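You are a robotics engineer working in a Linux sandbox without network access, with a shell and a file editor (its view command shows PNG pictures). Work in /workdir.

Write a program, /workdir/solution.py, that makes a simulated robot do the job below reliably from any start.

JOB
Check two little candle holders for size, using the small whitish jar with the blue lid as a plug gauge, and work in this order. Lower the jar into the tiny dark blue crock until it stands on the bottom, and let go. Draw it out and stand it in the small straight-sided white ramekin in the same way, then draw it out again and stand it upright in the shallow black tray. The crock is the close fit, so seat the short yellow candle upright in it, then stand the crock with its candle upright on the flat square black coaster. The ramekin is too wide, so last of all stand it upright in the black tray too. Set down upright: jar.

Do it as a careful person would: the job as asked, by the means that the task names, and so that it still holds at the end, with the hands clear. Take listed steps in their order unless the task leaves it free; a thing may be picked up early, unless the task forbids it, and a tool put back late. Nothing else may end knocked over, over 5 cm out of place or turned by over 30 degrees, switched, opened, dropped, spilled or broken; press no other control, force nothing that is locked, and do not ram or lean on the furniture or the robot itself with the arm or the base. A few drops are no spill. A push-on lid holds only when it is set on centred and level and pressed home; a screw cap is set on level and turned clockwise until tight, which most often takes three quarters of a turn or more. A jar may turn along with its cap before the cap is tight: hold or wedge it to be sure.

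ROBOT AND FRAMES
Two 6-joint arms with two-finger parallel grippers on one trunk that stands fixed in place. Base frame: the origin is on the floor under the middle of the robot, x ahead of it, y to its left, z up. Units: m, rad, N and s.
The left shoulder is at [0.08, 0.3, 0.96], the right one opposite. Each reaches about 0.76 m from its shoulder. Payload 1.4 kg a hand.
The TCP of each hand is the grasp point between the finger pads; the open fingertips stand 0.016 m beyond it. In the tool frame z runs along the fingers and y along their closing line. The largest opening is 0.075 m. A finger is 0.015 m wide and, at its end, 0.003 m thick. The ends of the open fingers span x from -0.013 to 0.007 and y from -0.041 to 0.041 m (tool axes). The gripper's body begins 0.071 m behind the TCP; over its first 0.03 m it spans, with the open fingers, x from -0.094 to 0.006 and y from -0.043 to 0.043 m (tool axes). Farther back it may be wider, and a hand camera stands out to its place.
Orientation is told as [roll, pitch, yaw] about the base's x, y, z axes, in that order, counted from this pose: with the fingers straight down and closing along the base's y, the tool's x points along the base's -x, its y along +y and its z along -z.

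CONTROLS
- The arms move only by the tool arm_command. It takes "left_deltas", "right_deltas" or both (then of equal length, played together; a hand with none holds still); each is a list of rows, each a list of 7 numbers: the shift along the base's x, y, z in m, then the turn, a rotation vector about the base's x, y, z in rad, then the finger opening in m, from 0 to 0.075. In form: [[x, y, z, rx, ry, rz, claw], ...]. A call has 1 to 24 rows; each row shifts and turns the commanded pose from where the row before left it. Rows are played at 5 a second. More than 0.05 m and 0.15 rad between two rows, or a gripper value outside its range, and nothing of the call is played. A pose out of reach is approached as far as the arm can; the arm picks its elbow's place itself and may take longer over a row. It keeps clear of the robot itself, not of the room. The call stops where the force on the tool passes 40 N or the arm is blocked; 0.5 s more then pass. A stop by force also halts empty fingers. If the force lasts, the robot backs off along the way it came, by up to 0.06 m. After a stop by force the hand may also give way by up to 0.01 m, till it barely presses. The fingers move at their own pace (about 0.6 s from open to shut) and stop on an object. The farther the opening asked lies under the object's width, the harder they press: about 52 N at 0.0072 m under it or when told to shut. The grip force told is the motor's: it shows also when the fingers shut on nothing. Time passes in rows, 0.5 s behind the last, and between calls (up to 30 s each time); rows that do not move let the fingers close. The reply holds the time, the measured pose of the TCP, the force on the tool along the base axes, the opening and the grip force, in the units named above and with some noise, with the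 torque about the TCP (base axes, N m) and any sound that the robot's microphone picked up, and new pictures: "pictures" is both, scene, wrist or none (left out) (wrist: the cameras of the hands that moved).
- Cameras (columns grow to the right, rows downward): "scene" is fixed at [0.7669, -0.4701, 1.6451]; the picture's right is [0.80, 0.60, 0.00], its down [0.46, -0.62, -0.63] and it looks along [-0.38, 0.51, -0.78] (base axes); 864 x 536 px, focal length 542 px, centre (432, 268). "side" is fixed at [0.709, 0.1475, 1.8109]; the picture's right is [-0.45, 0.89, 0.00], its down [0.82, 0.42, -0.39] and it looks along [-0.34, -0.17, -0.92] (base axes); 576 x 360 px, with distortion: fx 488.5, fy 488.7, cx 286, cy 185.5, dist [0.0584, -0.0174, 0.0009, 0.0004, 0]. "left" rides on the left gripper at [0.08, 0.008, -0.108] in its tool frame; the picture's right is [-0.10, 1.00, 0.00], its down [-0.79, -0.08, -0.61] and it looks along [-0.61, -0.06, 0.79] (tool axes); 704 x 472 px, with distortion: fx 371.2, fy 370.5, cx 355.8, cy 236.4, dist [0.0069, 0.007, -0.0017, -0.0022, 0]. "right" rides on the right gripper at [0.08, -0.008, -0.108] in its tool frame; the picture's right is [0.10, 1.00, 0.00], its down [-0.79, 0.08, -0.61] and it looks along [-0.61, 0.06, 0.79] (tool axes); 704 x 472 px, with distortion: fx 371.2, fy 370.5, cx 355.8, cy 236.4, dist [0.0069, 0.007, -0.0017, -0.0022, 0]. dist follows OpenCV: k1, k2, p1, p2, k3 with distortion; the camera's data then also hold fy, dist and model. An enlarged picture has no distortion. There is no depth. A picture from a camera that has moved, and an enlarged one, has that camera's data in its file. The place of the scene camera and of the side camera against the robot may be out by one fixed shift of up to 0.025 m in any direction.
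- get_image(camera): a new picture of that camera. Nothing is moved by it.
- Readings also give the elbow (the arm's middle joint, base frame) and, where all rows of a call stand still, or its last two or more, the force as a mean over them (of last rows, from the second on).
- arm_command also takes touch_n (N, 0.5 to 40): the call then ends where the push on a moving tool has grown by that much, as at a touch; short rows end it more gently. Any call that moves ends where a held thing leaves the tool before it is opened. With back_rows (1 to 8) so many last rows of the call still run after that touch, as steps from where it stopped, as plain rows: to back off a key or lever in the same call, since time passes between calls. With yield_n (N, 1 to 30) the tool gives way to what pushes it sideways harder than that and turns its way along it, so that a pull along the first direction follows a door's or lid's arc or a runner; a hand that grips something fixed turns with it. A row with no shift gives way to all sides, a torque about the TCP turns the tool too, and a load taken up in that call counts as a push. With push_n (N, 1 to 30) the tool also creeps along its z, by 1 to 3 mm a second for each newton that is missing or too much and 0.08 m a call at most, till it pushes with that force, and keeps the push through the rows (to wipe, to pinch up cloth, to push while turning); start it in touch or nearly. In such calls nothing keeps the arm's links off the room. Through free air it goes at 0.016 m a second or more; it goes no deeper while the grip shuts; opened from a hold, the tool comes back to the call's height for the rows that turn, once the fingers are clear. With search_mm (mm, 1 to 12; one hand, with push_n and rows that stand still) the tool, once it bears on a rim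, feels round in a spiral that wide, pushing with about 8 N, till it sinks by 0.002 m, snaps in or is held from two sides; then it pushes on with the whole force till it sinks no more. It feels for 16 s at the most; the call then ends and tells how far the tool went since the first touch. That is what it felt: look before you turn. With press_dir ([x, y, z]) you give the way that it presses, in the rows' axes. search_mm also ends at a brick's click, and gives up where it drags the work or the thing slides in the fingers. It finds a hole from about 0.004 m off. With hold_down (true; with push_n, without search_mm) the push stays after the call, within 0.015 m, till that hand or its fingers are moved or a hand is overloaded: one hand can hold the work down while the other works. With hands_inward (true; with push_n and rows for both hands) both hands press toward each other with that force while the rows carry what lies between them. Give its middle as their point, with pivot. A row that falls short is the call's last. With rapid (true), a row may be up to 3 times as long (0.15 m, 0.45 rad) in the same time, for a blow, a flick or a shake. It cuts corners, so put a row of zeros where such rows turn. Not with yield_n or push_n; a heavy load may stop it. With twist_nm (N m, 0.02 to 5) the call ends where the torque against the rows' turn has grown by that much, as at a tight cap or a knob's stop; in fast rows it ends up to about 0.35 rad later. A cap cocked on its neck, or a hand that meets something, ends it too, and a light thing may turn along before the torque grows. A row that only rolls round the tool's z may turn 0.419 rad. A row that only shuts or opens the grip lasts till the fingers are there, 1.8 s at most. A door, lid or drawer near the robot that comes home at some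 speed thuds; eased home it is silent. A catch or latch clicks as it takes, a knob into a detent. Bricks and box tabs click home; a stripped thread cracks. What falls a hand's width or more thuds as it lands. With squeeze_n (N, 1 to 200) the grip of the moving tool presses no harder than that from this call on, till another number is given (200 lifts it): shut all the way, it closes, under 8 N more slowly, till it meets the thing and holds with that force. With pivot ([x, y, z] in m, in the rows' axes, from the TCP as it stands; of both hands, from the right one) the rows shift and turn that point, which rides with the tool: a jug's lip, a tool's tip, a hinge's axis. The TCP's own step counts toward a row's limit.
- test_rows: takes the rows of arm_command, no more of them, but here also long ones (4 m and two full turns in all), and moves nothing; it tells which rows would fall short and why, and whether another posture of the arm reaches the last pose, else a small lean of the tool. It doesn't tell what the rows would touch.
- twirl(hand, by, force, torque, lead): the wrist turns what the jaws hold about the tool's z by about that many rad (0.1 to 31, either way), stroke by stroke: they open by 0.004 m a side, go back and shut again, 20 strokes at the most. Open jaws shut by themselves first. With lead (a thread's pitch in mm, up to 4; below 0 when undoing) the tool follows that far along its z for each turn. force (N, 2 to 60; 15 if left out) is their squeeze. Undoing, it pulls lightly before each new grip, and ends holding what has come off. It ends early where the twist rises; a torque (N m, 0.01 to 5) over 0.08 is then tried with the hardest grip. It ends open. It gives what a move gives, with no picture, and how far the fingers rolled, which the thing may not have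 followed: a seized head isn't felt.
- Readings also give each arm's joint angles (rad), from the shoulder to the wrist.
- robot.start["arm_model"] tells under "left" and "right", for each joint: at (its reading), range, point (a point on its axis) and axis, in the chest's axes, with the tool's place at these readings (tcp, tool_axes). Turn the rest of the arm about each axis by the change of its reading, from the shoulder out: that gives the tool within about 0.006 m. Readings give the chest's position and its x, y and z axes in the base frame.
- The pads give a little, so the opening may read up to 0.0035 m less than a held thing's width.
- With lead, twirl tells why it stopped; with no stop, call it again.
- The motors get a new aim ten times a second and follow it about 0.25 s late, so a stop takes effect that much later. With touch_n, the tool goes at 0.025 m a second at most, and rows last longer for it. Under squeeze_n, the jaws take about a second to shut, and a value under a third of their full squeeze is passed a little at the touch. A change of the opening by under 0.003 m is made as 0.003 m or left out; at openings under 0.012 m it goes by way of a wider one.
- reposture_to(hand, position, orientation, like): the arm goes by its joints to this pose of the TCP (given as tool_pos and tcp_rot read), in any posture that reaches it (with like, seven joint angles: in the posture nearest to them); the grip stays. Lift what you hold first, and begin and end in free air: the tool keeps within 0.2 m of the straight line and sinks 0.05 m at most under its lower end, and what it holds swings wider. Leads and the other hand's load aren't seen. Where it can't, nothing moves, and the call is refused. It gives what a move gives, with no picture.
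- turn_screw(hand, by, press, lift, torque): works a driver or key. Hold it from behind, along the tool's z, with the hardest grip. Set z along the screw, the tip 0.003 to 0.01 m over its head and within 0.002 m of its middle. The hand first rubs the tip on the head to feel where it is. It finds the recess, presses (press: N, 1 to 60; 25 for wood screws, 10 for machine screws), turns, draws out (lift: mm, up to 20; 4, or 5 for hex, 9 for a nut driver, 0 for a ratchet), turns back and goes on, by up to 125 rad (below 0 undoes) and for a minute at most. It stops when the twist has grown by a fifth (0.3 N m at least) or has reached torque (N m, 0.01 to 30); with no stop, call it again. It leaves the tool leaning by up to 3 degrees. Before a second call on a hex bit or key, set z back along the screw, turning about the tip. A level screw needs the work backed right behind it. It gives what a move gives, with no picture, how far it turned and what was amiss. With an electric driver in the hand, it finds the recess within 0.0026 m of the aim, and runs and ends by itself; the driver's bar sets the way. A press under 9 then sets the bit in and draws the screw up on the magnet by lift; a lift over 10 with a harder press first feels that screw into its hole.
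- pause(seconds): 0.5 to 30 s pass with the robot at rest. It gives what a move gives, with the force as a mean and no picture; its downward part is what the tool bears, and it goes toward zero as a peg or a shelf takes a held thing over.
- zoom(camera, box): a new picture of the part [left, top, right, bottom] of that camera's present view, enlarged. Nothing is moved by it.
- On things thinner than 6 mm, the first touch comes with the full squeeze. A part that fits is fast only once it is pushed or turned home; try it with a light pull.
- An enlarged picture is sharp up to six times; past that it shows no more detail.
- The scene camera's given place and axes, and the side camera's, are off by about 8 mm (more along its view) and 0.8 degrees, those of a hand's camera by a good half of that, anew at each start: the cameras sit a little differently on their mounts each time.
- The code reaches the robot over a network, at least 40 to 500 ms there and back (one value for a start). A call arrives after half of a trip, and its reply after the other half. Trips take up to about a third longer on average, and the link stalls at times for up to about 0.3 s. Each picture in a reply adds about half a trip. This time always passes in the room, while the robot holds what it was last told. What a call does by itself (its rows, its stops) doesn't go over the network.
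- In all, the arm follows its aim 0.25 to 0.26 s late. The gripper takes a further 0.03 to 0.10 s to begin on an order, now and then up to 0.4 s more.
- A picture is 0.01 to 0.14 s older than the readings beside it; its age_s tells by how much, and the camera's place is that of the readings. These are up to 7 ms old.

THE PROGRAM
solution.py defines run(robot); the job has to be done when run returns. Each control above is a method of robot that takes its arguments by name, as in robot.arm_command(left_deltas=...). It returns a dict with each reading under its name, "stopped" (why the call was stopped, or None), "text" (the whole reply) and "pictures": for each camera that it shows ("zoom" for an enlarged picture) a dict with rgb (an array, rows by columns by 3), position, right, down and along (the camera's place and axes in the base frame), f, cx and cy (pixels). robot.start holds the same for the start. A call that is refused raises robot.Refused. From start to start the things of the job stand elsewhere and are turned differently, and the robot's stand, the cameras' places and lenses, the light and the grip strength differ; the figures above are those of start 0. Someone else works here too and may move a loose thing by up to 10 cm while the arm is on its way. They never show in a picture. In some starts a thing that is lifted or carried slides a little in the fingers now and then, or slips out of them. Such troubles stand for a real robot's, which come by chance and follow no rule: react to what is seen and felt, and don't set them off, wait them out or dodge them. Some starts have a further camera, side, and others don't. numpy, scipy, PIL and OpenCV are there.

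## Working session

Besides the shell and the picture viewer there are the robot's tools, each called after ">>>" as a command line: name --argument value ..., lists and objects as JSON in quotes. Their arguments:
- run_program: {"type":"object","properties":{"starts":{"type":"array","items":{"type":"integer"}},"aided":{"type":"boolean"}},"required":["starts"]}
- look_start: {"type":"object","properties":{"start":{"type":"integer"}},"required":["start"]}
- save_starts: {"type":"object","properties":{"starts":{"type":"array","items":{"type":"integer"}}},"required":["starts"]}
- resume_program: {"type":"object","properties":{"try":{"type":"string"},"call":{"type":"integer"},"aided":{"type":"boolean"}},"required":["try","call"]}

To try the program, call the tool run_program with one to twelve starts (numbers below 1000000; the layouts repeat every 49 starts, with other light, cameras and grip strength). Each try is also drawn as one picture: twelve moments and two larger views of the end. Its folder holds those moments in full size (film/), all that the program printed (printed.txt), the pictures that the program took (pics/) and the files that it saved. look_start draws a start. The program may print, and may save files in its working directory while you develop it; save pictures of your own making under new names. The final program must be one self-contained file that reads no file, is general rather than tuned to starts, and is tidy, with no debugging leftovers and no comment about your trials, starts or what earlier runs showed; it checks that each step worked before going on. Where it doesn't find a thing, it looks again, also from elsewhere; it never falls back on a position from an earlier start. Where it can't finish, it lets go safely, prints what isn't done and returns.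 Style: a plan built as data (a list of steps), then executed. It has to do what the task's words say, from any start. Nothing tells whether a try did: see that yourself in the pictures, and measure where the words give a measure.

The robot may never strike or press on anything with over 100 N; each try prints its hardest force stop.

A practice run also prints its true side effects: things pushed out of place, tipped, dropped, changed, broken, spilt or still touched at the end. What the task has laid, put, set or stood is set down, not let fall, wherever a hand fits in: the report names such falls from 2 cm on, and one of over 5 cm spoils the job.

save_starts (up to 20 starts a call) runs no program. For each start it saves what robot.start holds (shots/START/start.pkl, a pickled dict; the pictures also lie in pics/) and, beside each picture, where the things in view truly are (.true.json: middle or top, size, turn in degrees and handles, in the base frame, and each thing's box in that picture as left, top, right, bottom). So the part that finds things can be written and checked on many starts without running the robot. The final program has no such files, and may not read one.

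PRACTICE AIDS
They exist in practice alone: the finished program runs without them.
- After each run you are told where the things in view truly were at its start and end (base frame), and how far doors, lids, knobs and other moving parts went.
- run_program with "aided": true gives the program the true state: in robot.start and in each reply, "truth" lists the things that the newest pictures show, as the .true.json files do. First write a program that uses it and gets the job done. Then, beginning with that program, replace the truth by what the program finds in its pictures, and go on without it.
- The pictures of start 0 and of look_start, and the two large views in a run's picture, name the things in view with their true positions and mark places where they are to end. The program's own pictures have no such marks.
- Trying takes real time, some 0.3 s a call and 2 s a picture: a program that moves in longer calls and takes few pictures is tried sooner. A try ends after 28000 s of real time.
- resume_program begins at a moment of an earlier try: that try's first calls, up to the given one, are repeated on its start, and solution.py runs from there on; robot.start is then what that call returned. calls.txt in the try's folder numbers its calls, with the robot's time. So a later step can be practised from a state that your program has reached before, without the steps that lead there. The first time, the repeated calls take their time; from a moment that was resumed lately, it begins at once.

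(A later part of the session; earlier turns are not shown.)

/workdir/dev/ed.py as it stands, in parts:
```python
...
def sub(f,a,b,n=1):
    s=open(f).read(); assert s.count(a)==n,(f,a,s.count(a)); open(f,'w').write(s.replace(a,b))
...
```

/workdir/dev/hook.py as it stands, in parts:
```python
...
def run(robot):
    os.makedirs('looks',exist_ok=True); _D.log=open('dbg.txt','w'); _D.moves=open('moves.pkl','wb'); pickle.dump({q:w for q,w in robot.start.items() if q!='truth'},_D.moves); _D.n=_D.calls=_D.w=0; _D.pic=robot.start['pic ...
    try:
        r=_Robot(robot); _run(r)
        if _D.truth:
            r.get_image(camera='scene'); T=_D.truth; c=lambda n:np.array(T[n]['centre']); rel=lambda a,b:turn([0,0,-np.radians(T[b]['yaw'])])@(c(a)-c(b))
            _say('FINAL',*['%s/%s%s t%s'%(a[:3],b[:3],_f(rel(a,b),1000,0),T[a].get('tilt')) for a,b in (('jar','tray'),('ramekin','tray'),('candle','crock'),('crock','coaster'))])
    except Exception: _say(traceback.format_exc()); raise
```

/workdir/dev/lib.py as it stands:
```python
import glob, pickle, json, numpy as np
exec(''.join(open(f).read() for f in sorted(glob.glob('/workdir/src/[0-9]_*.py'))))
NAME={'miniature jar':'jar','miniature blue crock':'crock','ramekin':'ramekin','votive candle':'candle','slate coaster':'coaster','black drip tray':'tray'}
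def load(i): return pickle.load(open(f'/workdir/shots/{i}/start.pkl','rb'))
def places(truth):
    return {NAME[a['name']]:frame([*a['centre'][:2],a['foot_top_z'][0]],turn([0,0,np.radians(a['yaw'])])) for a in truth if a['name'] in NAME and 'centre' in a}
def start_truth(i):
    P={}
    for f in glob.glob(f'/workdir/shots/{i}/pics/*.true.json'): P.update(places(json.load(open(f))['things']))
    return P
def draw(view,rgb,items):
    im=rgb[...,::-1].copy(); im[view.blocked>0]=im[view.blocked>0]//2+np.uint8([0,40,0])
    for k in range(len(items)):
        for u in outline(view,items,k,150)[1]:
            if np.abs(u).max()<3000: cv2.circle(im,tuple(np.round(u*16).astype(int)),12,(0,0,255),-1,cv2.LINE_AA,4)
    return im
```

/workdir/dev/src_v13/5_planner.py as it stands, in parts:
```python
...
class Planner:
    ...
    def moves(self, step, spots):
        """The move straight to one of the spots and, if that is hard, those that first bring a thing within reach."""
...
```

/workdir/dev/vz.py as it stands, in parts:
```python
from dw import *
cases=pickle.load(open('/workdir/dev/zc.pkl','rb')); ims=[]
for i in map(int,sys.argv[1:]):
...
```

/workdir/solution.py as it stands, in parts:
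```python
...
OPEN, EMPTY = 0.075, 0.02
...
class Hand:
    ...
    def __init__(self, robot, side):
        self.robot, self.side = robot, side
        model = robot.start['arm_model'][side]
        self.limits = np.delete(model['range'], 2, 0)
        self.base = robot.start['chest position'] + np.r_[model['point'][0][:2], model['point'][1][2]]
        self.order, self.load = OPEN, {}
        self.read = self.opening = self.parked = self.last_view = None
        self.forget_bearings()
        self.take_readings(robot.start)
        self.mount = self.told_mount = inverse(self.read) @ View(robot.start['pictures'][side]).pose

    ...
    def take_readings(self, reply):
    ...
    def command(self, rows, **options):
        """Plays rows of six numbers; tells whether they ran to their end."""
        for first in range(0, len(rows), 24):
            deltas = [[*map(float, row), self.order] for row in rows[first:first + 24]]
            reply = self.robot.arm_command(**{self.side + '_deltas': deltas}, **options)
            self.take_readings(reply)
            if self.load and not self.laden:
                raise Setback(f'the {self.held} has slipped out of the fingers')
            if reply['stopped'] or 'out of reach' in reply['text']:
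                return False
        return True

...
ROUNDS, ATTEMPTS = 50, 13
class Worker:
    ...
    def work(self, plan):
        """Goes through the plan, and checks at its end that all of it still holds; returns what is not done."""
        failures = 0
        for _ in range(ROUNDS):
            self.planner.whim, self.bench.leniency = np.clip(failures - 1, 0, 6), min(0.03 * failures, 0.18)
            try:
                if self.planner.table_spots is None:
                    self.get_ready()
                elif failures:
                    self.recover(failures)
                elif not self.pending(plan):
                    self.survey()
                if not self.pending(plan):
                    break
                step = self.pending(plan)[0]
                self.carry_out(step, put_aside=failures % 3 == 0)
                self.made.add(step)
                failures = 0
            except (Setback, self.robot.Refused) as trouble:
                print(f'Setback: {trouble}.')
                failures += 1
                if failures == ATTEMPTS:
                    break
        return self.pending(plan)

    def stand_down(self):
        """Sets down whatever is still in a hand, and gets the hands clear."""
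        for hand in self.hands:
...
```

>>> resume_program --try "048_start185" --call 158 --aided true

```text
start 185: the program ran to its end; ended at 281 s after 3 calls; force stops 0; side effects: miniature jar broken; spilled 53 ml or g; miniature jar was dropped, not set down; something was spilt; picture: runs/049_start185/film.png
truly, at the start (base frame, m): miniature jar middle [0.544, 0.056, 0.917], turned 25.0 degrees; blue pot top [0.721, -0.145, 0.886], turned 146.0 degrees; ramekin top [0.63, 0.042, 0.888], turned -103.0 degrees; black drip tray middle [0.548, 0.202, 0.892], turned 156.0 degrees; votive candle middle [0.518, -0.144, 0.905], turned 46.0 degrees; miniature blue crock middle [0.721, -0.145, 0.908], turned 146.0 degrees; slate coaster middle [0.562, -0.249, 0.884], turned 96.0 degrees; ramekin middle [0.63, 0.042, 0.897], turned -103.0 degrees; canning table middle drawer middle [0.656, 0.4, 0.743], slid to 0.0 (shut 0.0, open 0.36); canning table right drawer middle [0.656, -0.193, 0.743], slid to 0.0 (shut 0.0, open 0.36); juice glass middle [0.81, -0.3, 0.925], turned -90.0 degrees; half-frozen pork cube middle [0.787, 0.453, 0.898], turned 150.0 degrees; half-frozen pork cube middle [0.81, 0.414, 0.898], turned -90.0 degrees; pork dish middle [0.81, 0.44, 0.895], turned -90.0 degrees
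truly, at the end (base frame, m): miniature jar middle [-8.589, 167.618, -59.969], turned -169.0 degrees; blue pot top [0.724, -0.145, 0.886], turned 146.0 degrees; ramekin top [0.631, 0.042, 0.888], turned -102.0 degrees; black drip tray middle [0.548, 0.203, 0.892], turned 156.0 degrees; votive candle middle [0.518, -0.144, 0.905], turned 46.0 degrees; miniature blue crock middle [0.724, -0.145, 0.908], turned 146.0 degrees; slate coaster middle [0.562, -0.249, 0.884], turned 96.0 degrees; ramekin middle [0.631, 0.042, 0.897], turned -102.0 degrees; masa dough ball middle [0.812, 0.016, 0.902]; dough plate middle [0.81, 0.015, 0.892], turned -90.0 degrees; canning table right drawer middle [0.656, -0.193, 0.743], slid to 0.0 (shut 0.0, open 0.36); tortilla press middle [0.911, 0.2, 0.907], turned -90.0 degrees; canning table middle drawer middle [0.656, 0.4, 0.743], slid to 0.0 (shut 0.0, open 0.36); half-frozen pork cube middle [0.81, 0.414, 0.898], turned -90.0 degrees; half-frozen pork cube middle [0.787, 0.453, 0.898], turned 150.0 degrees; pork dish middle [0.81, 0.44, 0.895], turned -90.0 degrees
truly, parts that move: canning table middle drawer slides from 0 (shut) to 360 (open) mm: 0 at the start, 0 to 0 on the way, 0 at the end; canning table right drawer slides from 0 (shut) to 360 (open) mm: 0 at the start, 0 to 0 on the way, 0 at the end; citrus press lever turns from 0 (shut) to 85 (open) degrees: 0 at the start, 0 to 0 on the way, 0 at the end
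time_s: 279.9
left_tool_pos: [0.5577, 0.0911, 1.0092]
left_tcp_rot: [-0.028, -0.957, -0.347]
left_ft_force: [-0.3, 0.3, 1.0]
left_moment: [0.0, 0.04, 0.0]
left_opening: 0.0
left_grip_force: 26.3
left_joint angles: [0.4, 0.379, 0.0, 1.518, 0.288, 1.585, 0.03]
left_elbow: [0.1681, 0.2539, 1.2052]
right_tool_pos: [0.1606, -0.5302, 1.0699]
right_tcp_rot: [0.087, -0.546, -1.283]
right_ft_force: [0.0, 0.1, 0.5]
right_moment: [-0.04, 0.02, 0.0]
right_opening: 0.0745
right_grip_force: 0.1
right_joint angles: [-1.201, -0.36, 0.0, 1.805, 1.145, 1.527, 0.07]
right_elbow: [0.034, -0.2321, 1.2069]
left joints allow a turn about the tool's z of: [2.094, -1.92]
chest position: [-0.0001, -0.0, 0.9598]
chest axes: [[1.0, 0.0, 0.0], [0.0, 1.0, 0.0], [0.0, 0.0, 1.0]]
heard: crash
stopped in row 10 (left hand): the held thing left the tool; the commanded pose is now the measured one
[('miniature jar', [-8.589, 167.618, -59.969], 34)]
[('miniature jar', [-8.589, 167.618, -59.969], 34)]
[('miniature jar', [-8.589, 167.618, -59.969], 34)]
```

```bash
cd /workdir && cp dev/final_v13.py solution.py && md5sum solution.py
```

```text
bbc726985986125faaf489f1fa780e6b  solution.py
```

```bash
cd /workdir && grep -H "^DROP jar" runs/*/dbg.txt | sed 's/runs.//; s/dbg.txt://'; grep -n -B3 -A8 "^DROP" runs/047_start138/dbg.txt | cut -c1-220; cat > /tmp/nat.py <<'E'
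import sys; sys.path.insert(0,'/workdir/dev')
from lib import *
for d in sorted(glob.glob('/workdir/runs/*/moves.pkl')):
    f=open(d,'rb'); 
    try: st=pickle.load(f)
    except Exception: continue
    M=[]
    while True:
        try: M.append(pickle.load(f))
        except Exception: break
    L=open(d.replace('moves.pkl','dbg.txt')).read()
    for k,(c,h,rows,kw,a) in enumerate(M):
        t=a['text']
        if 'left the tool' in t or 'crash' in t:
            import re
            m=re.search(r'SETBACK c%d the (\w+) has slipped'%c,L); heard=re.findall('heard: .*',t)
            prev=[x for x in M[:k] if x[1]==h and len(x[2])==6 and not x[2].any()]
            z0=prev[-1][4][h+'_tool_pos'] if prev else [0,0,0]
            print(d.split('/')[-2],c,m and m[1],a[h+'_tool_pos'],'rise %.0f'%((a[h+'_tool_pos'][2]-z0[2])*1000),heard)
E
python3 /tmp/nat.py
```

```text
028_start30/DROP jar row 4 [483 -124 927]
028_start30/DROP jar row 8 [538 -173 926]
029_start50/DROP jar row 4 [638 -125 977]
029_start50/DROP jar row 12 [583 -69 964]
029_start50/DROP jar row 4 [560 -90 920]
029_start50/DROP jar row 9 [572 -80 955]
029_start51/DROP jar row 4 [440 -65 911]
029_start51/DROP jar row 8 [432 -126 920]
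029_start51/DROP jar row 7 [430 -138 946]
029_start52/DROP jar row 15 [613 -30 985]
029_start52/DROP jar row 13 [567 34 920]
029_start52/DROP jar row 10 [559 111 959]
029_start52/DROP jar row 11 [532 97 919]
029_start52/DROP jar row 3 [508 119 925]
029_start53/DROP jar row 14 [602 220 957]
029_start54/DROP jar row 5 [455 -62 927]
029_start54/DROP jar row 10 [486 -100 971]
029_start55/DROP jar row 6 [494 -44 914]
029_start55/DROP jar row 10 [502 -62 922]
029_start55/DROP jar row 15 [503 -92 954]
029_start55/DROP jar row 4 [502 -84 938]
029_start56/DROP jar row 3 [573 21 964]
029_start57/DROP jar row 5 [549 -81 936]
029_start58/DROP jar row 10 [439 116 922]
029_start58/DROP jar row 14 [474 40 960]
029_start59/DROP jar row 8 [605 55 949]
029_start60/DROP jar row 9 [572 -66 947]
029_start61/DROP jar row 12 [631 -152 937]
031_start63/DROP jar row 10 [560 -18 960]
031_start64/DROP jar row 7 [494 191 946]
031_start64/DROP jar row 14 [473 340 927]
031_start64/DROP jar row 4 [480 338 926]
031_start64/DROP jar row 9 [474 352 926]
031_start64/DROP jar row 13 [468 350 938]
031_start68/DROP jar row 11 [521 56 986]
031_start69/DROP jar row 4 [535 -5 930]
031_start70/DROP jar row 13 [585 -67 935]
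031_start70/DROP jar row 11 [576 -26 965]
031_start70/DROP jar row 9 [566 6 968]
031_start70/DROP jar row 14 [553 25 949]
031_start70/DROP jar row 7 [543 22 965]
031_start73/DROP jar row 4 [651 -27 982]
047_start138/DROP jar row 15 [512 258 943]
047_start140/DROP jar row 7 [571 21 943]
047_start140/DROP jar row 4 [582 65 925]
047_start140/DROP jar row 15 [607 169 954]
047_start145/DROP jar row 4 [545 257 945]
047_start145/DROP jar row 11 [534 322 932]
047_start146/DROP jar row 4 [517 169 964]
227-  c216 t374 l n2 d[1.5 -0.2 15.0] got[3.8 0.3 20.2] F[9 -3 0] o41.1 g30 
228-  c217 t375 l n2 d[-2.2 -0.6 15.1] got[-3.0 -0.3 12.1] F[-13 5 -6] o41.1 g30 
229-  c218 t379 l n17 d[-122.0 212.9 -0.5] got[-117.7 206.1 9.3] F[5 -1 2] o47.0 g0 
230:DROP jar row 15 [512 258 943]
231-  c219 t382 l n5 d[0.0 0.0 0.0] got[-0.3 1.4 -0.7] F[1 -0 -1] o0.0 g11 
232-SETBACK c219 the jar has slipped out of the fingers
233-  c220 t384 l n4 d[0.0 0.0 0.0] got[0.0 0.0 0.1] F[1 -1 0] o75.0 g0 
234-  c221 t386 l n7 d[-57.9 14.9 44.9] got[-53.4 16.6 48.4] F[7 -0 3] o75.0 g0 
235-  c222 t390 l n20 d[-310.0 248.2 11.2] got[-312.1 245.8 8.3] F[0 -3 -3] o75.0 g0 
236-HUNT c225 jar 0.32 [634 41 934] [0.53 -0.59 0.61] true [-8637 167644 -60000] 90
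237-W16 c225 unseen ['jar'] moved [] maperr cro[-1 -14] can[-0 -11] tra[1 -12] coa[1 -18] ram[0 -14] jar[9149 -167385] jar axis[-0.00 -0.00 1.00] truetilt 90
238-  c226 t408 l n20 d[119.1 -84.8 2.8] got[114.7 -82.1 4.2] F[-2 0 -2] o75.0 g0 
009_start7 81 jar [0.5488, 0.1152, 1.0146] rise 63 []
009_start8 88 jar [0.7041, -0.1553, 0.9923] rise 20 []
016_start12 158 candle [0.5777, -0.2115, 1.0091] rise 80 []
018_start17 199 candle [0.5413, -0.1832, 1.0176] rise 103 []
018_start17 220 candle [0.5706, -0.1961, 1.0043] rise 90 []
025_start19 72 jar [0.5657, 0.1153, 1.0282] rise 80 []
025_start19 259 crock [0.5012, 0.119, 1.0084] rise 76 []
025_start19 281 crock [0.4964, 0.159, 0.9555] rise 24 []
025_start19 316 crock [0.4788, 0.0075, 1.0465] rise 114 ['heard: thud']
025_start23 29 jar [0.4858, 0.1346, 1.0512] rise 110 []
025_start26 250 candle [0.6687, -0.0723, 1.0013] rise 66 []
027_start30 75 jar [0.5524, -0.0081, 1.0378] rise 70 []
027_start31 70 jar [0.5838, 0.1217, 1.0372] rise 89 []
027_start31 156 jar [0.4958, 0.2454, 0.9566] rise 46 []
027_start31 374 jar [0.4753, 0.1677, 0.9722] rise 47 []
035_start81 226 None [0.3201, 0.4526, 0.9724] rise 52 []
037_start99 190 crock [0.6092, -0.1926, 0.9731] rise 40 []
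037_start99 278 crock [0.6137, -0.1269, 0.9478] rise 34 []
039_start116 128 jar [0.6151, 0.094, 0.9915] rise 51 []
039_start117 63 jar [0.5893, 0.1288, 1.003] rise 54 []
043_start124 240 crock [0.5724, -0.0872, 0.9646] rise 38 []
043_start124 453 ramekin [0.535, 0.1398, 0.9625] rise 54 []
043_start127 32 jar [0.6167, 0.1239, 1.0146] rise 73 []
043_start129 120 None [0.6281, 0.2627, 1.0169] rise 77 []
047_start138 190 jar [0.631, 0.0629, 0.9987] rise 63 []
047_start138 219 jar [0.5084, 0.2705, 0.9954] rise 54 ['heard: crash']
047_start146 199 jar [0.5206, 0.0722, 1.0049] rise 67 []
```

View /workdir/runs/048_start176/film.png

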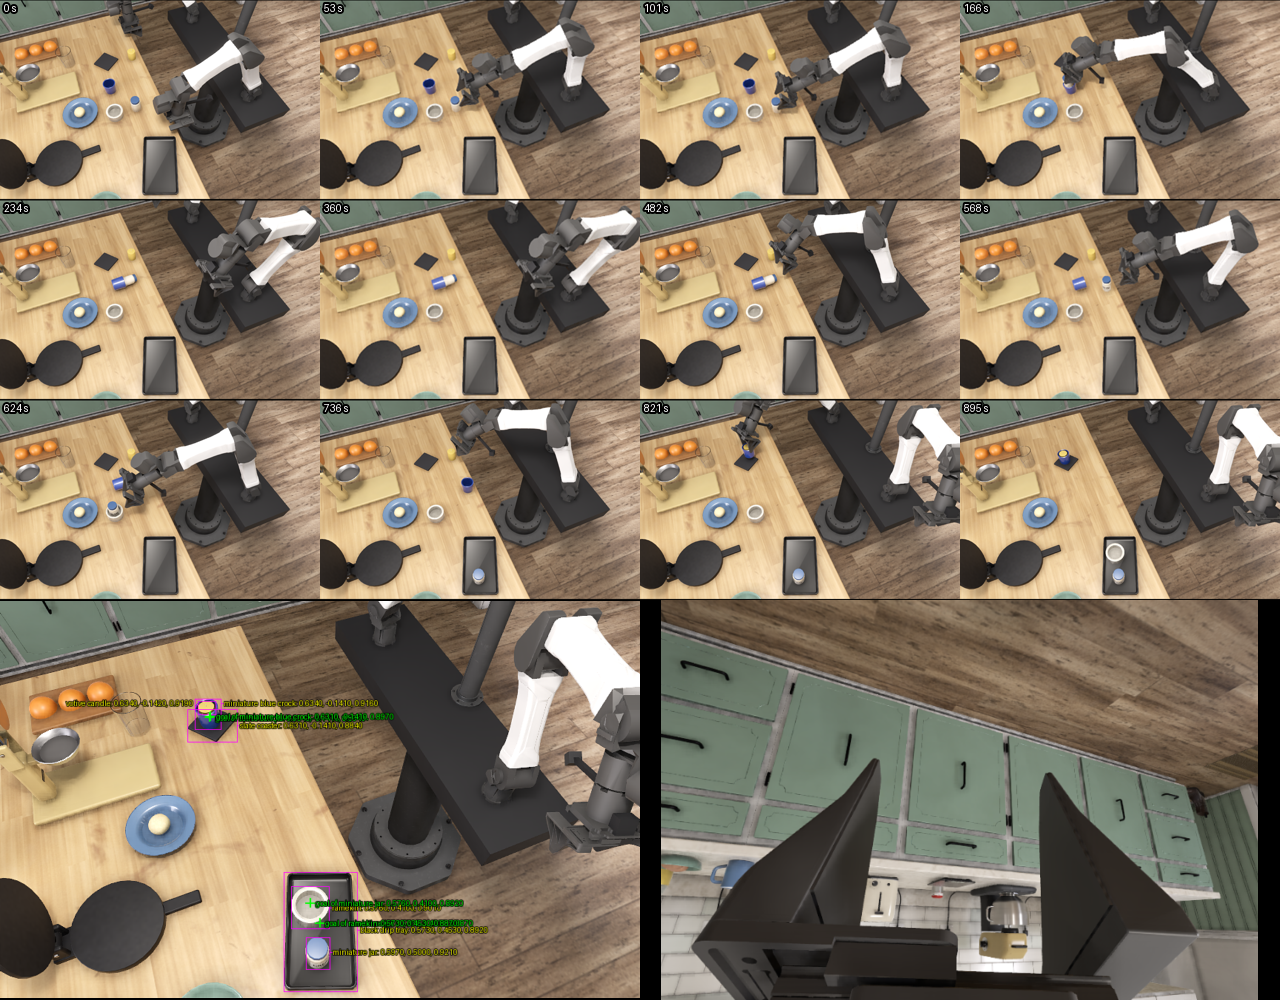

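View /workdir/runs/048_start188/film.png

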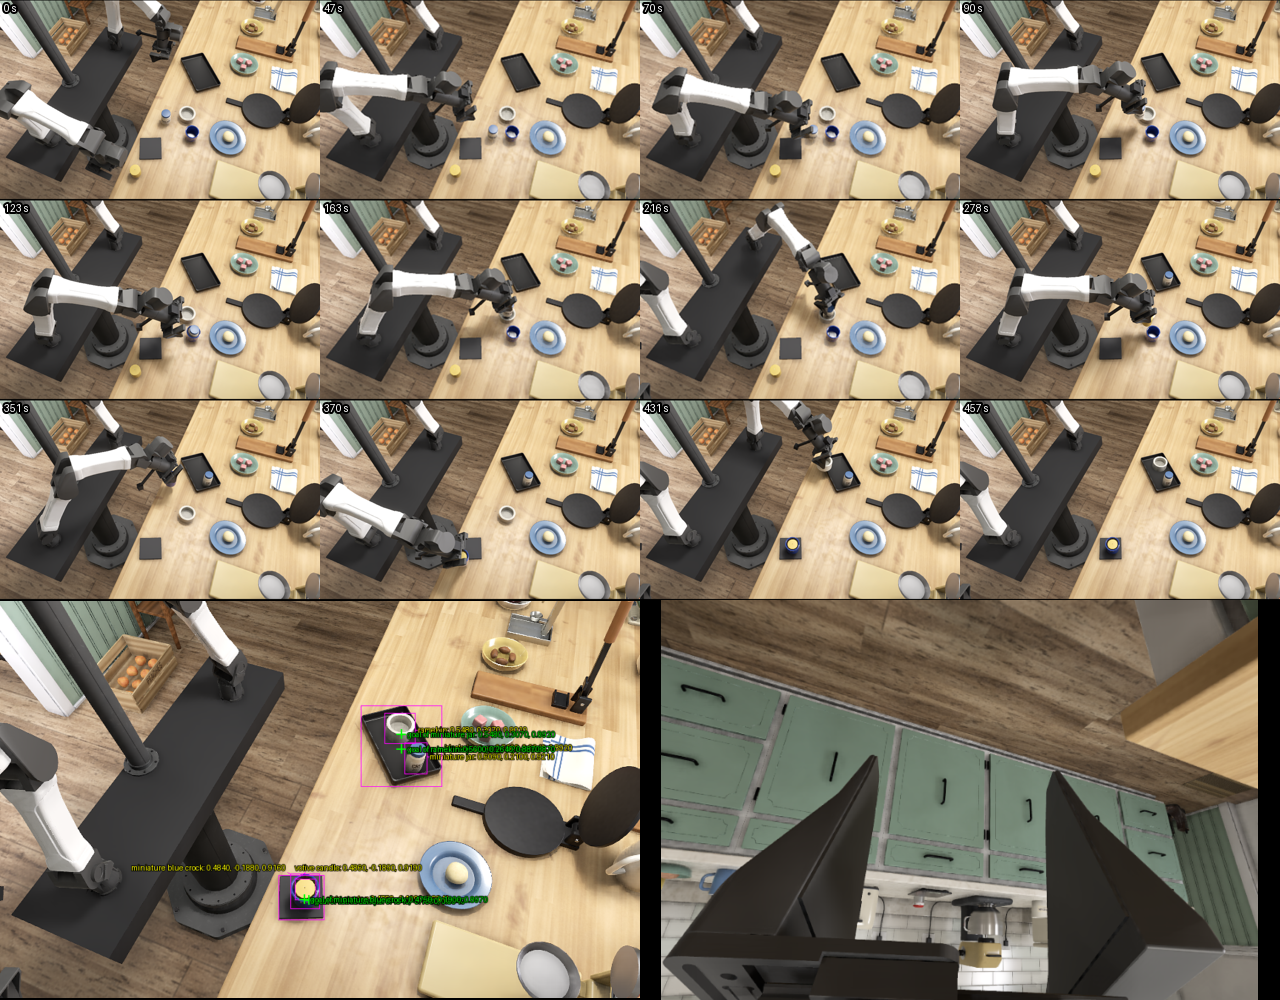

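```bash
cd /workdir && cat > /tmp/snd.py <<'E'
import glob,pickle,re,collections
C=collections.defaultdict(list); n=0
for d in sorted(glob.glob('/workdir/runs/*/moves.pkl')):
    f=open(d,'rb'); n+=1
    try: pickle.load(f)
    except Exception: continue
    while True:
        try: c,h,rows,kw,a=pickle.load(f)
        except Exception: break
        for s in re.findall('heard: .*',a['text']): C[s].append(d.split('/')[-2])
print(n); [print(k,len(v),v[:12]) for k,v in C.items()]
E
python3 /tmp/snd.py; ls runs/048_start188/pics | grep png | tr '\n' ' '
```

```text
140
heard: thud 6 ['025_start19', '027_start31', '031_start67', '047_start148', '047_start149', '047_start149']
heard: crash 1 ['047_start138']
000_left.png 000_right.png 000_scene.png 000_side.png 004_scene.png 005_scene.png 009_scene.png 010_right.png 013_scene.png 017_scene.png 021_scene.png 022_right.png 029_right.png 036_right.png 048_scene.png 049_right.png 053_right.png 058_right.png 064_right.png 079_right.png 082_scene.png 083_right.png 089_right.png 095_right.png 114_scene.png 115_right.png 118_right.png 122_right.png 126_right.png 134_right.png 140_scene.png 141_left.png 144_scene.png 145_left.png 151_left.png 154_left.png 162_scene.png 163_left.png 167_left.png 170_left.png 179_left.png 184_scene.png 185_right.png 189_right.png 194_right.png 202_scene.png 203_right.png 206_right.png 211_right.png 216_right.png 227_right.png 229_scene.png 230_right.png 233_right.png 236_right.png 249_scene.png 250_right.png 253_right.png 259_right.png 265_scene.png 267_scene.png 268_right.png 270_scene.png 272_scene.png 273_right.png 279_right.png 282_right.png 291_right.png 296_scene.png 297_left.png 300_left.png 303_left.png 315_scene.png 316_left.png 322_left.png 327_left.png 335_left.png 338_scene.png 
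```

```bash
cd /workdir && python3 - <<'E'
import sys; sys.path.insert(0,'/workdir/dev')
from ed import *
sub(A,"""        self.order, self.load = OPEN, {}
""","""        self.order, self.load, self.heard_crash = OPEN, {}, False
""")
sub(A,"""            self.take_readings(reply)
            if self.load and not self.laden:
""","""            self.take_readings(reply)
            self.heard_crash |= 'crash' in reply['text']
            if self.load and not self.laden:
""")
sub(W,"""                failures += 1
                if failures == ATTEMPTS:
                    break
""","""                failures += 1
                if any(hand.heard_crash for hand in self.hands):
                    print('Something was heard to break, so the work stops here.')
                    break
                if failures == ATTEMPTS:
                    break
""")
E
dev/build.sh final && cp solution.py dev/final_v14.py && rm -rf dev/src_v14 && cp -r src dev/src_v14 && diff solution.py dev/final_v13.py; md5sum solution.py; python3 -m pyflakes solution.py 2>&1 | head; awk 'length>120' solution.py | wc -l; cat src/2_vision.py
```

```text
1790 solution.py
569c569
<         self.order, self.load, self.heard_crash = OPEN, {}, False
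---
>         self.order, self.load = OPEN, {}
674d673
<             self.heard_crash |= 'crash' in reply['text']
1769,1771d1767
<                 if any(hand.heard_crash for hand in self.hands):
<                     print('Something was heard to break, so the work stops here.')
<                     break
d51fbc2ab331175135129e935d15755f  solution.py
python3.13: No module named pyflakes
0


# ---------------------------------------------------------------- pictures

DIRECTIONS = 12
UNKNOWN = 0.25
Match = namedtuple('Match', 'quality shown edges tint')


class View:
    """A picture with its camera. Points and poses are given in the camera's frame."""

    def __init__(self, picture, enlarged=False):
        self.enlarged = enlarged
        u, _, v = np.linalg.svd(np.c_[picture['right'], picture['down'], picture['along']])
        self.pose = frame(picture['position'], u @ v)
        self.focal = np.array([picture['f'], picture.get('fy', picture['f'])])
        self.centre = np.array([picture['cx'], picture['cy']]) - 0.5
        self.dist = picture.get('dist', np.zeros(5))
        self.size = np.array(picture['rgb'].shape[1::-1])
        smooth = cv2.GaussianBlur(picture['rgb'].astype(np.float32) / 255, (0, 0), 0.8)
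        self.lab = cv2.cvtColor(smooth, cv2.COLOR_RGB2Lab)
        self.bright = np.percentile(self.lab[::4, ::4, 0], 85)
        self.contrast = np.float32([1, 1.5, 1.5]) * np.float32(np.clip(80 / self.bright, 1, 2))
        self.blocked = np.zeros(self.size[::-1], np.uint8)
        self.stacks = {}

    def pixels(self, points):
        xy = np.clip(points[..., :2] / np.maximum(points[..., 2:], 1e-4), -3, 3)
        k1, k2, p1, p2, _ = self.dist
        x, y = xy[..., 0], xy[..., 1]
        r2 = np.minimum(x * x + y * y, 2)
        gain = 1 + k1 * r2 + k2 * r2 * r2
        bent = np.stack([x * gain + 2 * p1 * x * y + p2 * (r2 + 2 * x * x),
                         y * gain + 2 * p2 * x * y + p1 * (r2 + 2 * y * y)], -1)
        return bent * self.focal + self.centre

    def usable(self, pixels):
        inside = ((pixels > 2) & (pixels < self.size - 3)).all(-1)
        at = np.clip(np.round(pixels).astype(int), 0, self.size - 1)
        return inside & (self.blocked[at[..., 1], at[..., 0]] == 0)

    def colours(self, pixels):
        if not pixels.size:
            return np.zeros(pixels.shape[:-1] + (3,))
        flat = pixels.reshape(len(pixels), -1, 2).astype(np.float32)
        found = cv2.remap(self.lab, flat, None, cv2.INTER_LINEAR, borderMode=cv2.BORDER_REPLICATE)
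        return found.reshape(pixels.shape[:-1] + (3,))

    def likeness(self, lab):
        """How much each colour looks blue, yellow, white, dark, grey and like wood, from 0 to 1."""
        light = lab[..., 0] / self.bright
        red, warm = lab[..., 1] / (lab[..., 0] + 16), lab[..., 2] / (lab[..., 0] + 16)
        return np.array([ramp(warm, 0.02, -0.1),
                         ramp(warm - 1.2 * red, 0.26, 0.38),
                         ramp(warm, 0.24, 0.15) * ramp(warm, -0.15, -0.05) * ramp(light, 0.35, 0.55),
                         ramp(light, 0.85, 0.6) * ramp(np.abs(warm), 0.22, 0.12),
                         ramp(np.abs(warm), 0.2, 0.12),
                         ramp(light, 0.4, 0.6) * ramp(warm, 0.06, 0.14)])

    def stack(self, shrink):
        """Maps at a reduced size: the edges in each direction, then the colours."""
        if shrink not in self.stacks:
            small = cv2.resize(self.lab, None, fx=1 / shrink, fy=1 / shrink, interpolation=cv2.INTER_AREA)
            gx, gy = (cv2.Sobel(small * self.contrast, -1, dx, 1 - dx) / 8 for dx in (1, 0))
            xx, xy, yy = (gx * gx).sum(2), (gx * gy).sum(2), (gy * gy).sum(2)
            angles = (np.arange(DIRECTIONS, dtype=np.float32) * np.pi / DIRECTIONS)[:, None, None]
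            c, s = np.cos(angles), np.sin(angles)
            energy = np.sqrt(np.maximum(xx * c * c + 2 * xy * c * s + yy * s * s, 0))
            lead = np.maximum(energy - 2 * np.roll(energy, DIRECTIONS // 2, 0), 0)
            edges = [(e + cv2.dilate(e, np.ones((3, 3), np.uint8))) / 2 for e in lead / (lead + 3)]
            blocked = cv2.resize(self.blocked, small.shape[1::-1], interpolation=cv2.INTER_NEAREST) > 0
            maps = np.where(blocked, UNKNOWN, np.concatenate([edges, self.likeness(small)])).astype(np.float32)
            self.stacks[shrink] = np.pad(maps, ((0, 0), (1, 1), (1, 1)), constant_values=UNKNOWN)
        return self.stacks[shrink]

    def lookup(self, pixels, layers, shrink):
        maps = self.stack(shrink)
        at = np.clip(np.round((pixels + 0.5) / shrink + 0.5).astype(int), 0, np.array(maps.shape[:0:-1]) - 1)
        return maps[layers, at[..., 1], at[..., 0]]

    def nearest_edge(self, pixels, along, reach):
        """The normal at each pixel, the offset along it to the likeliest edge within reach, and a trust in it."""
        across = along[:, ::-1] * [1, -1]
        steps = np.arange(-np.ceil(reach) - 2, np.ceil(reach) + 2.1, 0.5)
        lines = (pixels[:, None, None] + across[:, None, None] * steps[:, None, None]
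                 + along[:, None, None] * np.arange(-2, 3)[:, None])
        profile = self.colours(lines).mean(2) * self.contrast
        slope = np.linalg.norm(profile[:, 2:] - profile[:, :-2], axis=2)
        left, mid, right, steps = slope[:, :-2], slope[:, 1:-1], slope[:, 2:], steps[2:-2]
        peak = (mid >= left) & (mid > right) & self.usable(lines[:, 2:-2, 2])
        merit = np.where(peak, np.sqrt(mid) * np.exp(-0.5 * (steps / (0.7 * reach)) ** 2), 0)
        rows, best = np.arange(len(pixels)), merit.argmax(1)
        a, b, c = left[rows, best], mid[rows, best], right[rows, best]
        offset = steps[best] + 0.25 * np.clip((c - a) / np.maximum(2 * b - a - c, 1e-6), -1, 1)
        return across, offset, np.where(merit[rows, best] > 0, ramp(b, 0, 5) ** 2, 0)


def uncovered(points, items, skip):
    """Which points (in the camera's frame) none of the (shape, pose) items hides, but for the one skipped."""
    free = points[:, 2] > 0.02
    for k, (shape, pose) in enumerate(items):
        if k != skip and free.any():
            back = inverse(pose)
            free[free] = ~shape.hides(apply(back, points[free]), back[:3, 3])
    return free


def outline(view, items, k, count=260):
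    """The edge points of item k that no item hides: in its own frame, as pixels, and their direction there."""
    shape, pose = items[k]
    points, way = shape.edges(inverse(pose)[:3, 3], count)
    free = uncovered(apply(pose, points), items, k)
    pixels = view.pixels(apply(pose, points[free]))
    return points[free], pixels, unit(view.pixels(apply(pose, points[free] + way[free] * 1e-4)) - pixels)


def pattern(view, items, wanted, count=120):
    """What to look for in the maps of a view to find the wanted items: points, map layers and weights."""
    points, layers, weights = [], [], []
    for k in wanted:
        shape, pose = items[k]
        edge, _, along = outline(view, items, k, count)
        spots, paint = shape.spots(inverse(pose)[:3, 3], count // 3)
        free = uncovered(apply(pose, spots), items, k)
        normal = np.round(np.arctan2(-along[:, 0], along[:, 1]) / np.pi * DIRECTIONS).astype(int) % DIRECTIONS
        points += [apply(pose, edge), apply(pose, spots[free])]
        layers += [normal, DIRECTIONS + paint[free]]
        weights += [np.full(len(edge), 0.65 / max(len(edge), 1)), np.full(free.sum(), 0.35 / max(free.sum(), 1))]
    return np.concatenate(points), np.concatenate(layers), np.concatenate(weights) / len(wanted)


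def resemblance(view, items, shrink):
    """How much the picture, at a reduced size, looks as if the first of the items were there."""
    points, layers, weights = pattern(view, items, [0], 75)
    return view.lookup(view.pixels(points), layers, shrink) @ weights


def peaks(score, count, spacing=7):
    rows, cols = np.nonzero(score >= cv2.dilate(score, np.ones((spacing, spacing), np.uint8)))
    return [(score[rows[k], cols[k]], rows[k], cols[k]) for k in np.argsort(-score[rows, cols])[:count]]


def slide(view, items, wanted, angle, stretches, count):
    """The shifts of the wanted items, across the view and along it, that lay them best on the picture."""
    shrink = 2 if angle < 0.12 else 3
    points, layers, weights = pattern(view, items, wanted)
    shape, pose = items[wanted[0]]
    middle = apply(pose, shape.middle)
    steps = np.arange(-int(angle * view.focal[0] / shrink), int(angle * view.focal[0] / shrink) + 1) * shrink
    shifts = np.stack(np.meshgrid(steps, steps), -1)
    found = []
    for stretch in stretches:
        pixels = view.pixels(points + middle * stretch)
        score = np.array([view.lookup(pixels + row[:, None], layers, shrink) @ weights for row in shifts], np.float32)
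        for merit, row, col in peaks(score, count):
            across = np.r_[shifts[row, col] / view.focal, 0] * middle[2] * (1 + stretch)
            found.append((merit, middle * stretch + across))
    return [shift for _, shift in sorted(found, key=lambda entry: -entry[0])[:count]]


def sweep(view, camera, group, poses, box, count):
    """Where in a box of the table a group of items, turned as one of the poses, looks likeliest."""
    back, size = inverse(camera), group[0][0].radius
    step = np.clip(size / 15, 0.0025, 0.0075)
    centres = [np.array([x, y, 0]) for x in np.arange(box[0] + 0.06, box[1] + 0.06, 0.12)
               for y in np.arange(box[2] + 0.06, box[3] + 0.06, 0.12)]
    side = np.arange(-0.06, 0.06, step)
    tile = np.stack([*np.meshgrid(side, side), np.zeros((len(side),) * 2)], -1)
    found = []
    for centre in centres:
        middle = apply(back, centre + UP * TABLE)
        if (np.abs(view.pixels(middle) / view.size - 0.5) > 0.6).any():
            continue
        shrink = max(1, int(round(view.focal[0] * step / middle[2] / 1.3)))
        moves = tile @ back[:3, :3].T
        for k, pose in enumerate(poses):
            items = [(shape, back @ shifted(pose, centre) @ seat) for shape, seat in group]
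            points, layers, weights = pattern(view, items, range(len(items)), 75)
            tint = layers >= DIRECTIONS

            def merits(moves, part):
                pixels = view.pixels(moves[..., None, :] + points[part])
                return view.lookup(pixels, layers[part], shrink) @ weights[part]

            if k == 0 and merits(2 * moves, tint).max() < 0.15 * weights[tint].sum():
                break
            score = merits(moves, tint)
            likely = score > 0.45 * weights[tint].sum()
            score[likely] += merits(moves[likely], ~tint)
            found += [(merit, shifted(pose, centre + tile[row, col]))
                      for merit, row, col in peaks(score.astype(np.float32), 2)]
    chosen = []
    for _, pose in sorted(found, key=lambda entry: -entry[0]):
        rivals = [other for other in chosen if np.linalg.norm((pose - other)[:2, 3]) < 0.4 * size + 0.01 * lean(pose)]
        if len(chosen) < count and len(rivals) < 4 and all(pose[:3, 2] @ other[:3, 2] < 0.85 for other in rivals):
            chosen.append(pose)
    return chosen


def settle(misses, x, sigma, trust, reach):
    """One robust least-squares step on parameters x with priors of width sigma round zero."""
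    miss = misses(x)
    slopes = np.array([(misses(x + d) - miss) * 1e3 for d in np.diag(sigma * 1e-3)]).T
    step, scale = np.zeros(len(x)), max(0.25 * reach, 0.5)
    for width in (2, 1.4, 1, 1):
        weight = trust / (1 + ((miss + slopes @ step) / (width * scale)) ** 2) ** 2 / (1 + 2 * scale) ** 2
        normal = slopes.T @ (slopes * weight[:, None]) + np.eye(len(x))
        step = -np.linalg.solve(normal, slopes.T @ (weight * miss) + x / sigma)
    return x + step * sigma, np.linalg.inv(normal)


def fit(view, scene, wanted, sigma, reaches, start=None):
    """The parameters x that lay the wanted ones of the items `scene(x)` on the edges in the picture.

    Their covariance, in units of sigma, comes second.
    """
    sigma = np.asarray(sigma, float)
    x, doubt = np.zeros(len(sigma)) if start is None else np.array(start, float), np.eye(len(sigma))
    for reach in reaches:
        items = scene(x)
        lines = [outline(view, items, k) for k in wanted]
        pixels, along = (np.concatenate([line[part] for line in lines]) for part in (1, 2))
        seen = view.usable(pixels)
        if seen.sum() < 5:
            break
        across, offset, trust = view.nearest_edge(pixels[seen], along[seen], reach)

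        def misses(x):
            items = scene(x)
            points = np.concatenate([apply(items[k][1], line[0]) for k, line in zip(wanted, lines)])
            return np.einsum('ij,ij->i', view.pixels(points[seen]) - pixels[seen], across) - offset

        x, doubt = settle(misses, x, sigma, trust, reach)
    return x, doubt


def share_shown(view, items, k):
    shape, pose = items[k]
    return view.usable(outline(view, items, k, 80)[1]).sum() / max(len(shape.edges(inverse(pose)[:3, 3], 80)[0]), 1)


def match(view, items, k):
    """How well item k agrees with the picture in edges and colour, and what share of its edges can be seen."""
    shape, pose = items[k]
    _, pixels, along = outline(view, items, k)
    seen = view.usable(pixels)
    if seen.sum() < 10:
        return Match(0, 0, 0, 0)
    _, offset, trust = view.nearest_edge(pixels[seen], along[seen], 3)
    spots, paint = shape.spots(inverse(pose)[:3, 3], 120)
    spots = apply(pose, spots)
    free = uncovered(spots, items, k) & view.usable(view.pixels(spots))
    tint = 1
    if free.sum() > 5:
        likeness = view.likeness(view.colours(view.pixels(spots[free])))[paint[free], np.arange(free.sum())]
        around = paint[free] == WOOD
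        tint = np.prod([ramp(likeness[part].mean(), 0.05, full) for part, full in ((~around, 0.5), (around, 0.75))
                        if part.any()])
    edges = np.mean(np.sqrt(trust) * ramp(np.abs(offset), 1.8, 0.8))
    return Match(edges * tint, share_shown(view, items, k), edges, tint)


def seek(view, scene, wanted, sigma, start):
    """Like `fit`, but searches all of the picture that sigma allows for the wanted items."""
    def middle(x):
        shape, pose = scene(x)[wanted[0]]
        return apply(pose, shape.middle)

    here = middle(start)
    slopes = np.array([(middle(start + d) - here) * 1e3 for d in np.diag(sigma * 1e-3)]).T
    along = np.linalg.norm(unit(here) @ slopes) / np.linalg.norm(here)
    across = np.linalg.norm(np.cross(unit(here), slopes.T)) / np.linalg.norm(here)
    stretches = np.arange(-int(50 * along), int(50 * along) + 1) * 0.05
    shifts = [np.zeros(3)] + slide(view, scene(start), wanted, np.clip(2.5 * across, 0.04, 0.35), stretches, 3)
    reaches = (24, 18, 14, 11, 8, 5, 3, 2) if len(wanted) > 2 else (8, 5, 3, 2)
    tries = [fit(view, scene, wanted, sigma, reaches, start + sigma * (np.linalg.pinv(slopes) @ shift))[0]
             for shift in shifts]

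    def merit(x):
        agreements = [match(view, scene(x), k) for k in wanted]
        return sum(one.quality * min(1, 0.5 + 2 * one.shown) for one in agreements) - 0.004 * np.sum((x / sigma) ** 2)

    return max(tries, key=merit)
```

>>> run_program --starts '[185]'

```text
start 185: the program ran to its end; ended at 559 s after 317 calls; force stops 0; side effects: none; picture: runs/050_start185/film.png
truly, at the start (base frame, m): miniature jar middle [0.544, 0.056, 0.917], turned 25.0 degrees; blue pot top [0.721, -0.145, 0.886], turned 146.0 degrees; ramekin top [0.63, 0.042, 0.888], turned -103.0 degrees; black drip tray middle [0.548, 0.202, 0.892], turned 156.0 degrees; votive candle middle [0.518, -0.144, 0.905], turned 46.0 degrees; miniature blue crock middle [0.721, -0.145, 0.908], turned 146.0 degrees; slate coaster middle [0.562, -0.249, 0.884], turned 96.0 degrees; ramekin middle [0.63, 0.042, 0.897], turned -103.0 degrees; canning table middle drawer middle [0.656, 0.4, 0.743], slid to 0.0 (shut 0.0, open 0.36); canning table right drawer middle [0.656, -0.193, 0.743], slid to 0.0 (shut 0.0, open 0.36); juice glass middle [0.81, -0.3, 0.925], turned -90.0 degrees; half-frozen pork cube middle [0.787, 0.453, 0.898], turned 150.0 degrees; half-frozen pork cube middle [0.81, 0.414, 0.898], turned -90.0 degrees; pork dish middle [0.81, 0.44, 0.895], turned -90.0 degrees
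truly, at the end (base frame, m): miniature jar middle [0.594, 0.195, 0.921], turned 34.0 degrees; blue pot top [0.571, -0.247, 0.894], turned 133.0 degrees; ramekin top [0.516, 0.219, 0.892], turned -90.0 degrees; black drip tray middle [0.548, 0.202, 0.892], turned 156.0 degrees; votive candle middle [0.571, -0.247, 0.919], turned 24.0 degrees; miniature blue crock middle [0.571, -0.247, 0.916], turned 133.0 degrees; slate coaster middle [0.562, -0.249, 0.884], turned 96.0 degrees; ramekin middle [0.516, 0.219, 0.901], turned -90.0 degrees
truly, parts that move: canning table middle drawer slides from 0 (shut) to 360 (open) mm: 0 at the start, 0 to 0 on the way, 0 at the end; canning table right drawer slides from 0 (shut) to 360 (open) mm: 0 at the start, 0 to 0 on the way, 0 at the end; citrus press lever turns from 0 (shut) to 85 (open) degrees: 0 at the start, 0 to 0 on the way, 0 at the end
Setback: the crock is not where it should be.
Setback: the right hand was held up.
Setback: the crock has slipped out of the fingers.
```

View /workdir/runs/050_start185/film.png

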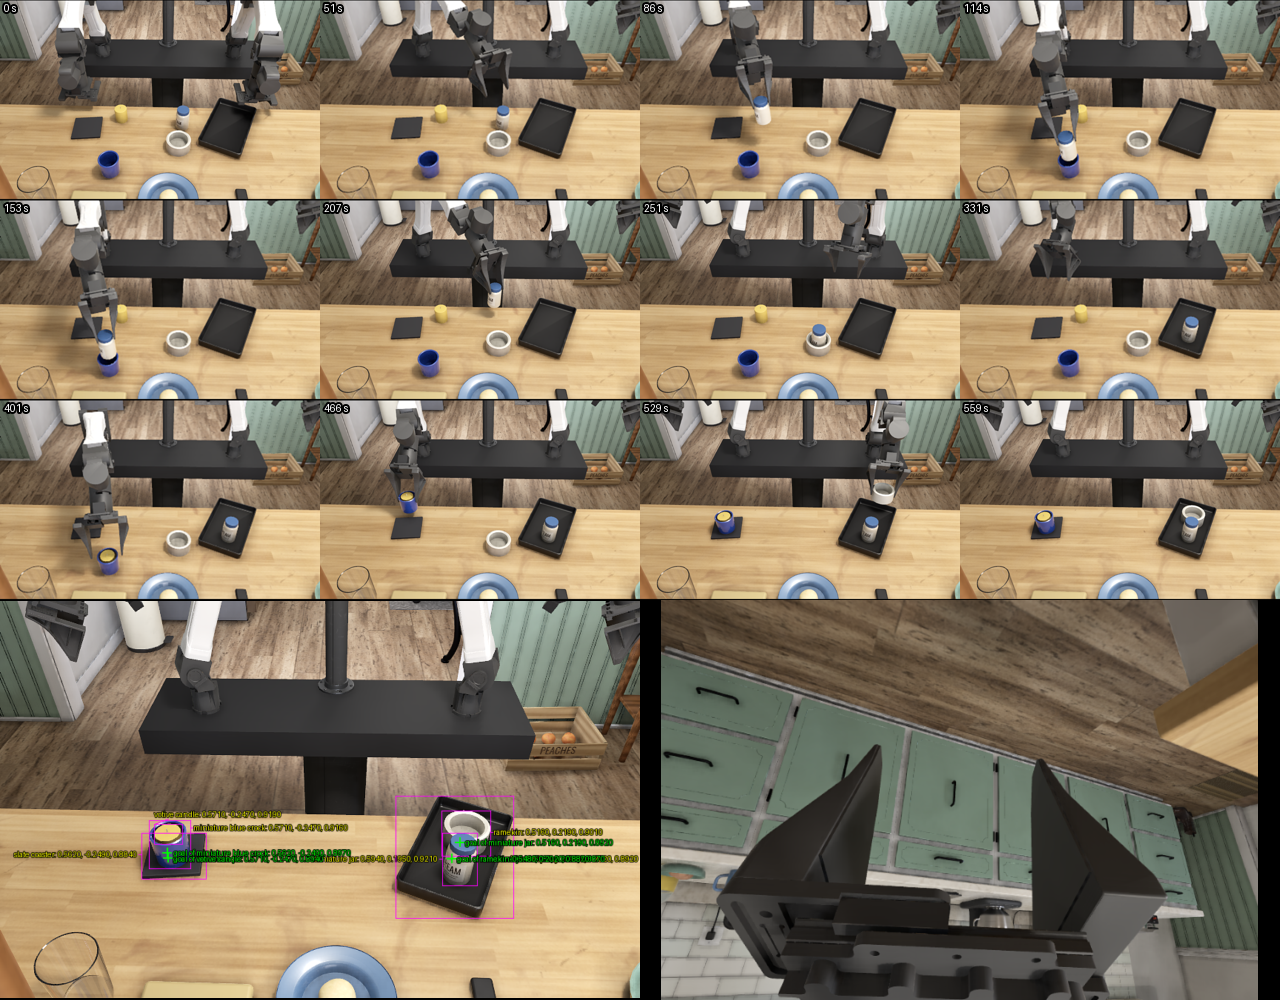

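```bash
cd /workdir && ls runs/050_start185/pics | grep png | tr '\n' ' '; cat dev/final_v14.py - > solution.py <<'E'


class _Crashing:
    def __init__(self, robot):
        self.robot, self.shut, self.done = robot, False, False

    def __getattr__(self, name):
        return getattr(self.robot, name)

    def arm_command(self, **kw):
        key = next(k for k in kw if 'deltas' in k)
        if not self.done and kw[key][0][6] == 0 and len(kw[key]) >= 20:
            self.done = True
            kw[key] = [[0] * 6 + [0.06]] * 3 + [[0, 0, 0.03, 0, 0, 0, 0.06]] * 3 + [[0] * 7] * 6
            reply = self.robot.arm_command(**kw)
            return dict(reply, text=reply['text'] + '\nheard: crash')
        return self.robot.arm_command(**kw)


_plain = run


def run(robot):
    _plain(_Crashing(robot))
E
```

```text
000_left.png 000_right.png 000_scene.png 000_side.png 004_scene.png 005_scene.png 009_scene.png 010_right.png 013_scene.png 014_right.png 017_right.png 021_right.png 028_right.png 044_scene.png 045_right.png 048_scene.png 049_zoom.png 052_scene.png 053_right.png 056_right.png 060_right.png 072_scene.png 073_zoom.png 076_scene.png 077_right.png 080_right.png 084_right.png 090_right.png 101_right.png 103_scene.png 104_right.png 110_right.png 114_right.png 127_scene.png 128_right.png 131_right.png 134_right.png 138_right.png 144_right.png 151_scene.png 152_left.png 154_scene.png 155_left.png 161_left.png 165_left.png 180_scene.png 181_left.png 185_left.png 191_left.png 198_left.png 204_scene.png 205_right.png 208_right.png 211_right.png 218_scene.png 219_right.png 224_right.png 227_right.png 231_right.png 239_right.png 241_scene.png 242_right.png 248_right.png 251_right.png 263_scene.png 264_zoom.png 265_zoom.png 269_scene.png 270_right.png 273_right.png 276_right.png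 286_scene.png 287_right.png 292_right.png 295_right.png 303_right.png 308_scene.png 309_left.png 312_left.png 315_left.png 327_scene.png 328_left.png 334_left.png 337_left.png 345_left.png 349_scene.png 
```

>>> run_program --starts '[2]' --aided true

```text
start 2: the program ran to its end; ended at 81 s after 33 calls; force stops 0; side effects: none; picture: runs/051_start2/film.png
truly, at the start (base frame, m): miniature jar middle [0.434, -0.019, 0.917], turned 147.0 degrees; blue pot top [0.516, -0.117, 0.886], turned -26.0 degrees; ramekin top [0.585, 0.007, 0.888], turned -67.0 degrees; black drip tray middle [0.577, 0.137, 0.892], turned -179.0 degrees; votive candle middle [0.425, -0.261, 0.905], turned 75.0 degrees; miniature blue crock middle [0.516, -0.117, 0.908], turned -26.0 degrees; slate coaster middle [0.637, -0.198, 0.884], turned 179.0 degrees; ramekin middle [0.585, 0.007, 0.897], turned -67.0 degrees; canning table right drawer middle [0.606, -0.243, 0.743], slid to 0.0 (shut 0.0, open 0.36); canning table middle drawer middle [0.606, 0.35, 0.743], slid to 0.0 (shut 0.0, open 0.36); half-frozen pork cube middle [0.737, 0.403, 0.898], turned 150.0 degrees
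truly, at the end (base frame, m): miniature jar middle [0.434, -0.02, 0.917], turned 147.0 degrees; blue pot top [0.516, -0.117, 0.886], turned -26.0 degrees; ramekin top [0.585, 0.007, 0.888], turned -67.0 degrees; black drip tray middle [0.577, 0.137, 0.892], turned -179.0 degrees; votive candle middle [0.425, -0.261, 0.905], turned 75.0 degrees; miniature blue crock middle [0.516, -0.117, 0.908], turned -26.0 degrees; slate coaster middle [0.637, -0.198, 0.884], turned 179.0 degrees; ramekin middle [0.585, 0.007, 0.897], turned -67.0 degrees
truly, parts that move: canning table right drawer slides from 0 (shut) to 360 (open) mm: 0 at the start, 0 to 0 on the way, 0 at the end; canning table middle drawer slides from 0 (shut) to 360 (open) mm: 0 at the start, 0 to 0 on the way, 0 at the end
Setback: the jar has slipped out of the fingers.
Something was heard to break, so the work stops here.
Not done: standing the jar in or on the crock.
Not done: standing the jar in or on the ramekin.
Not done: standing the jar in or on the tray.
Not done: standing the candle in or on the crock.
Not done: standing the crock in or on the coaster.
Not done: standing the ramekin in or on the tray.
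```

```bash
cd /workdir && cp dev/final_v14.py solution.py && md5sum solution.py
```

```text
d51fbc2ab331175135129e935d15755f  solution.py
```

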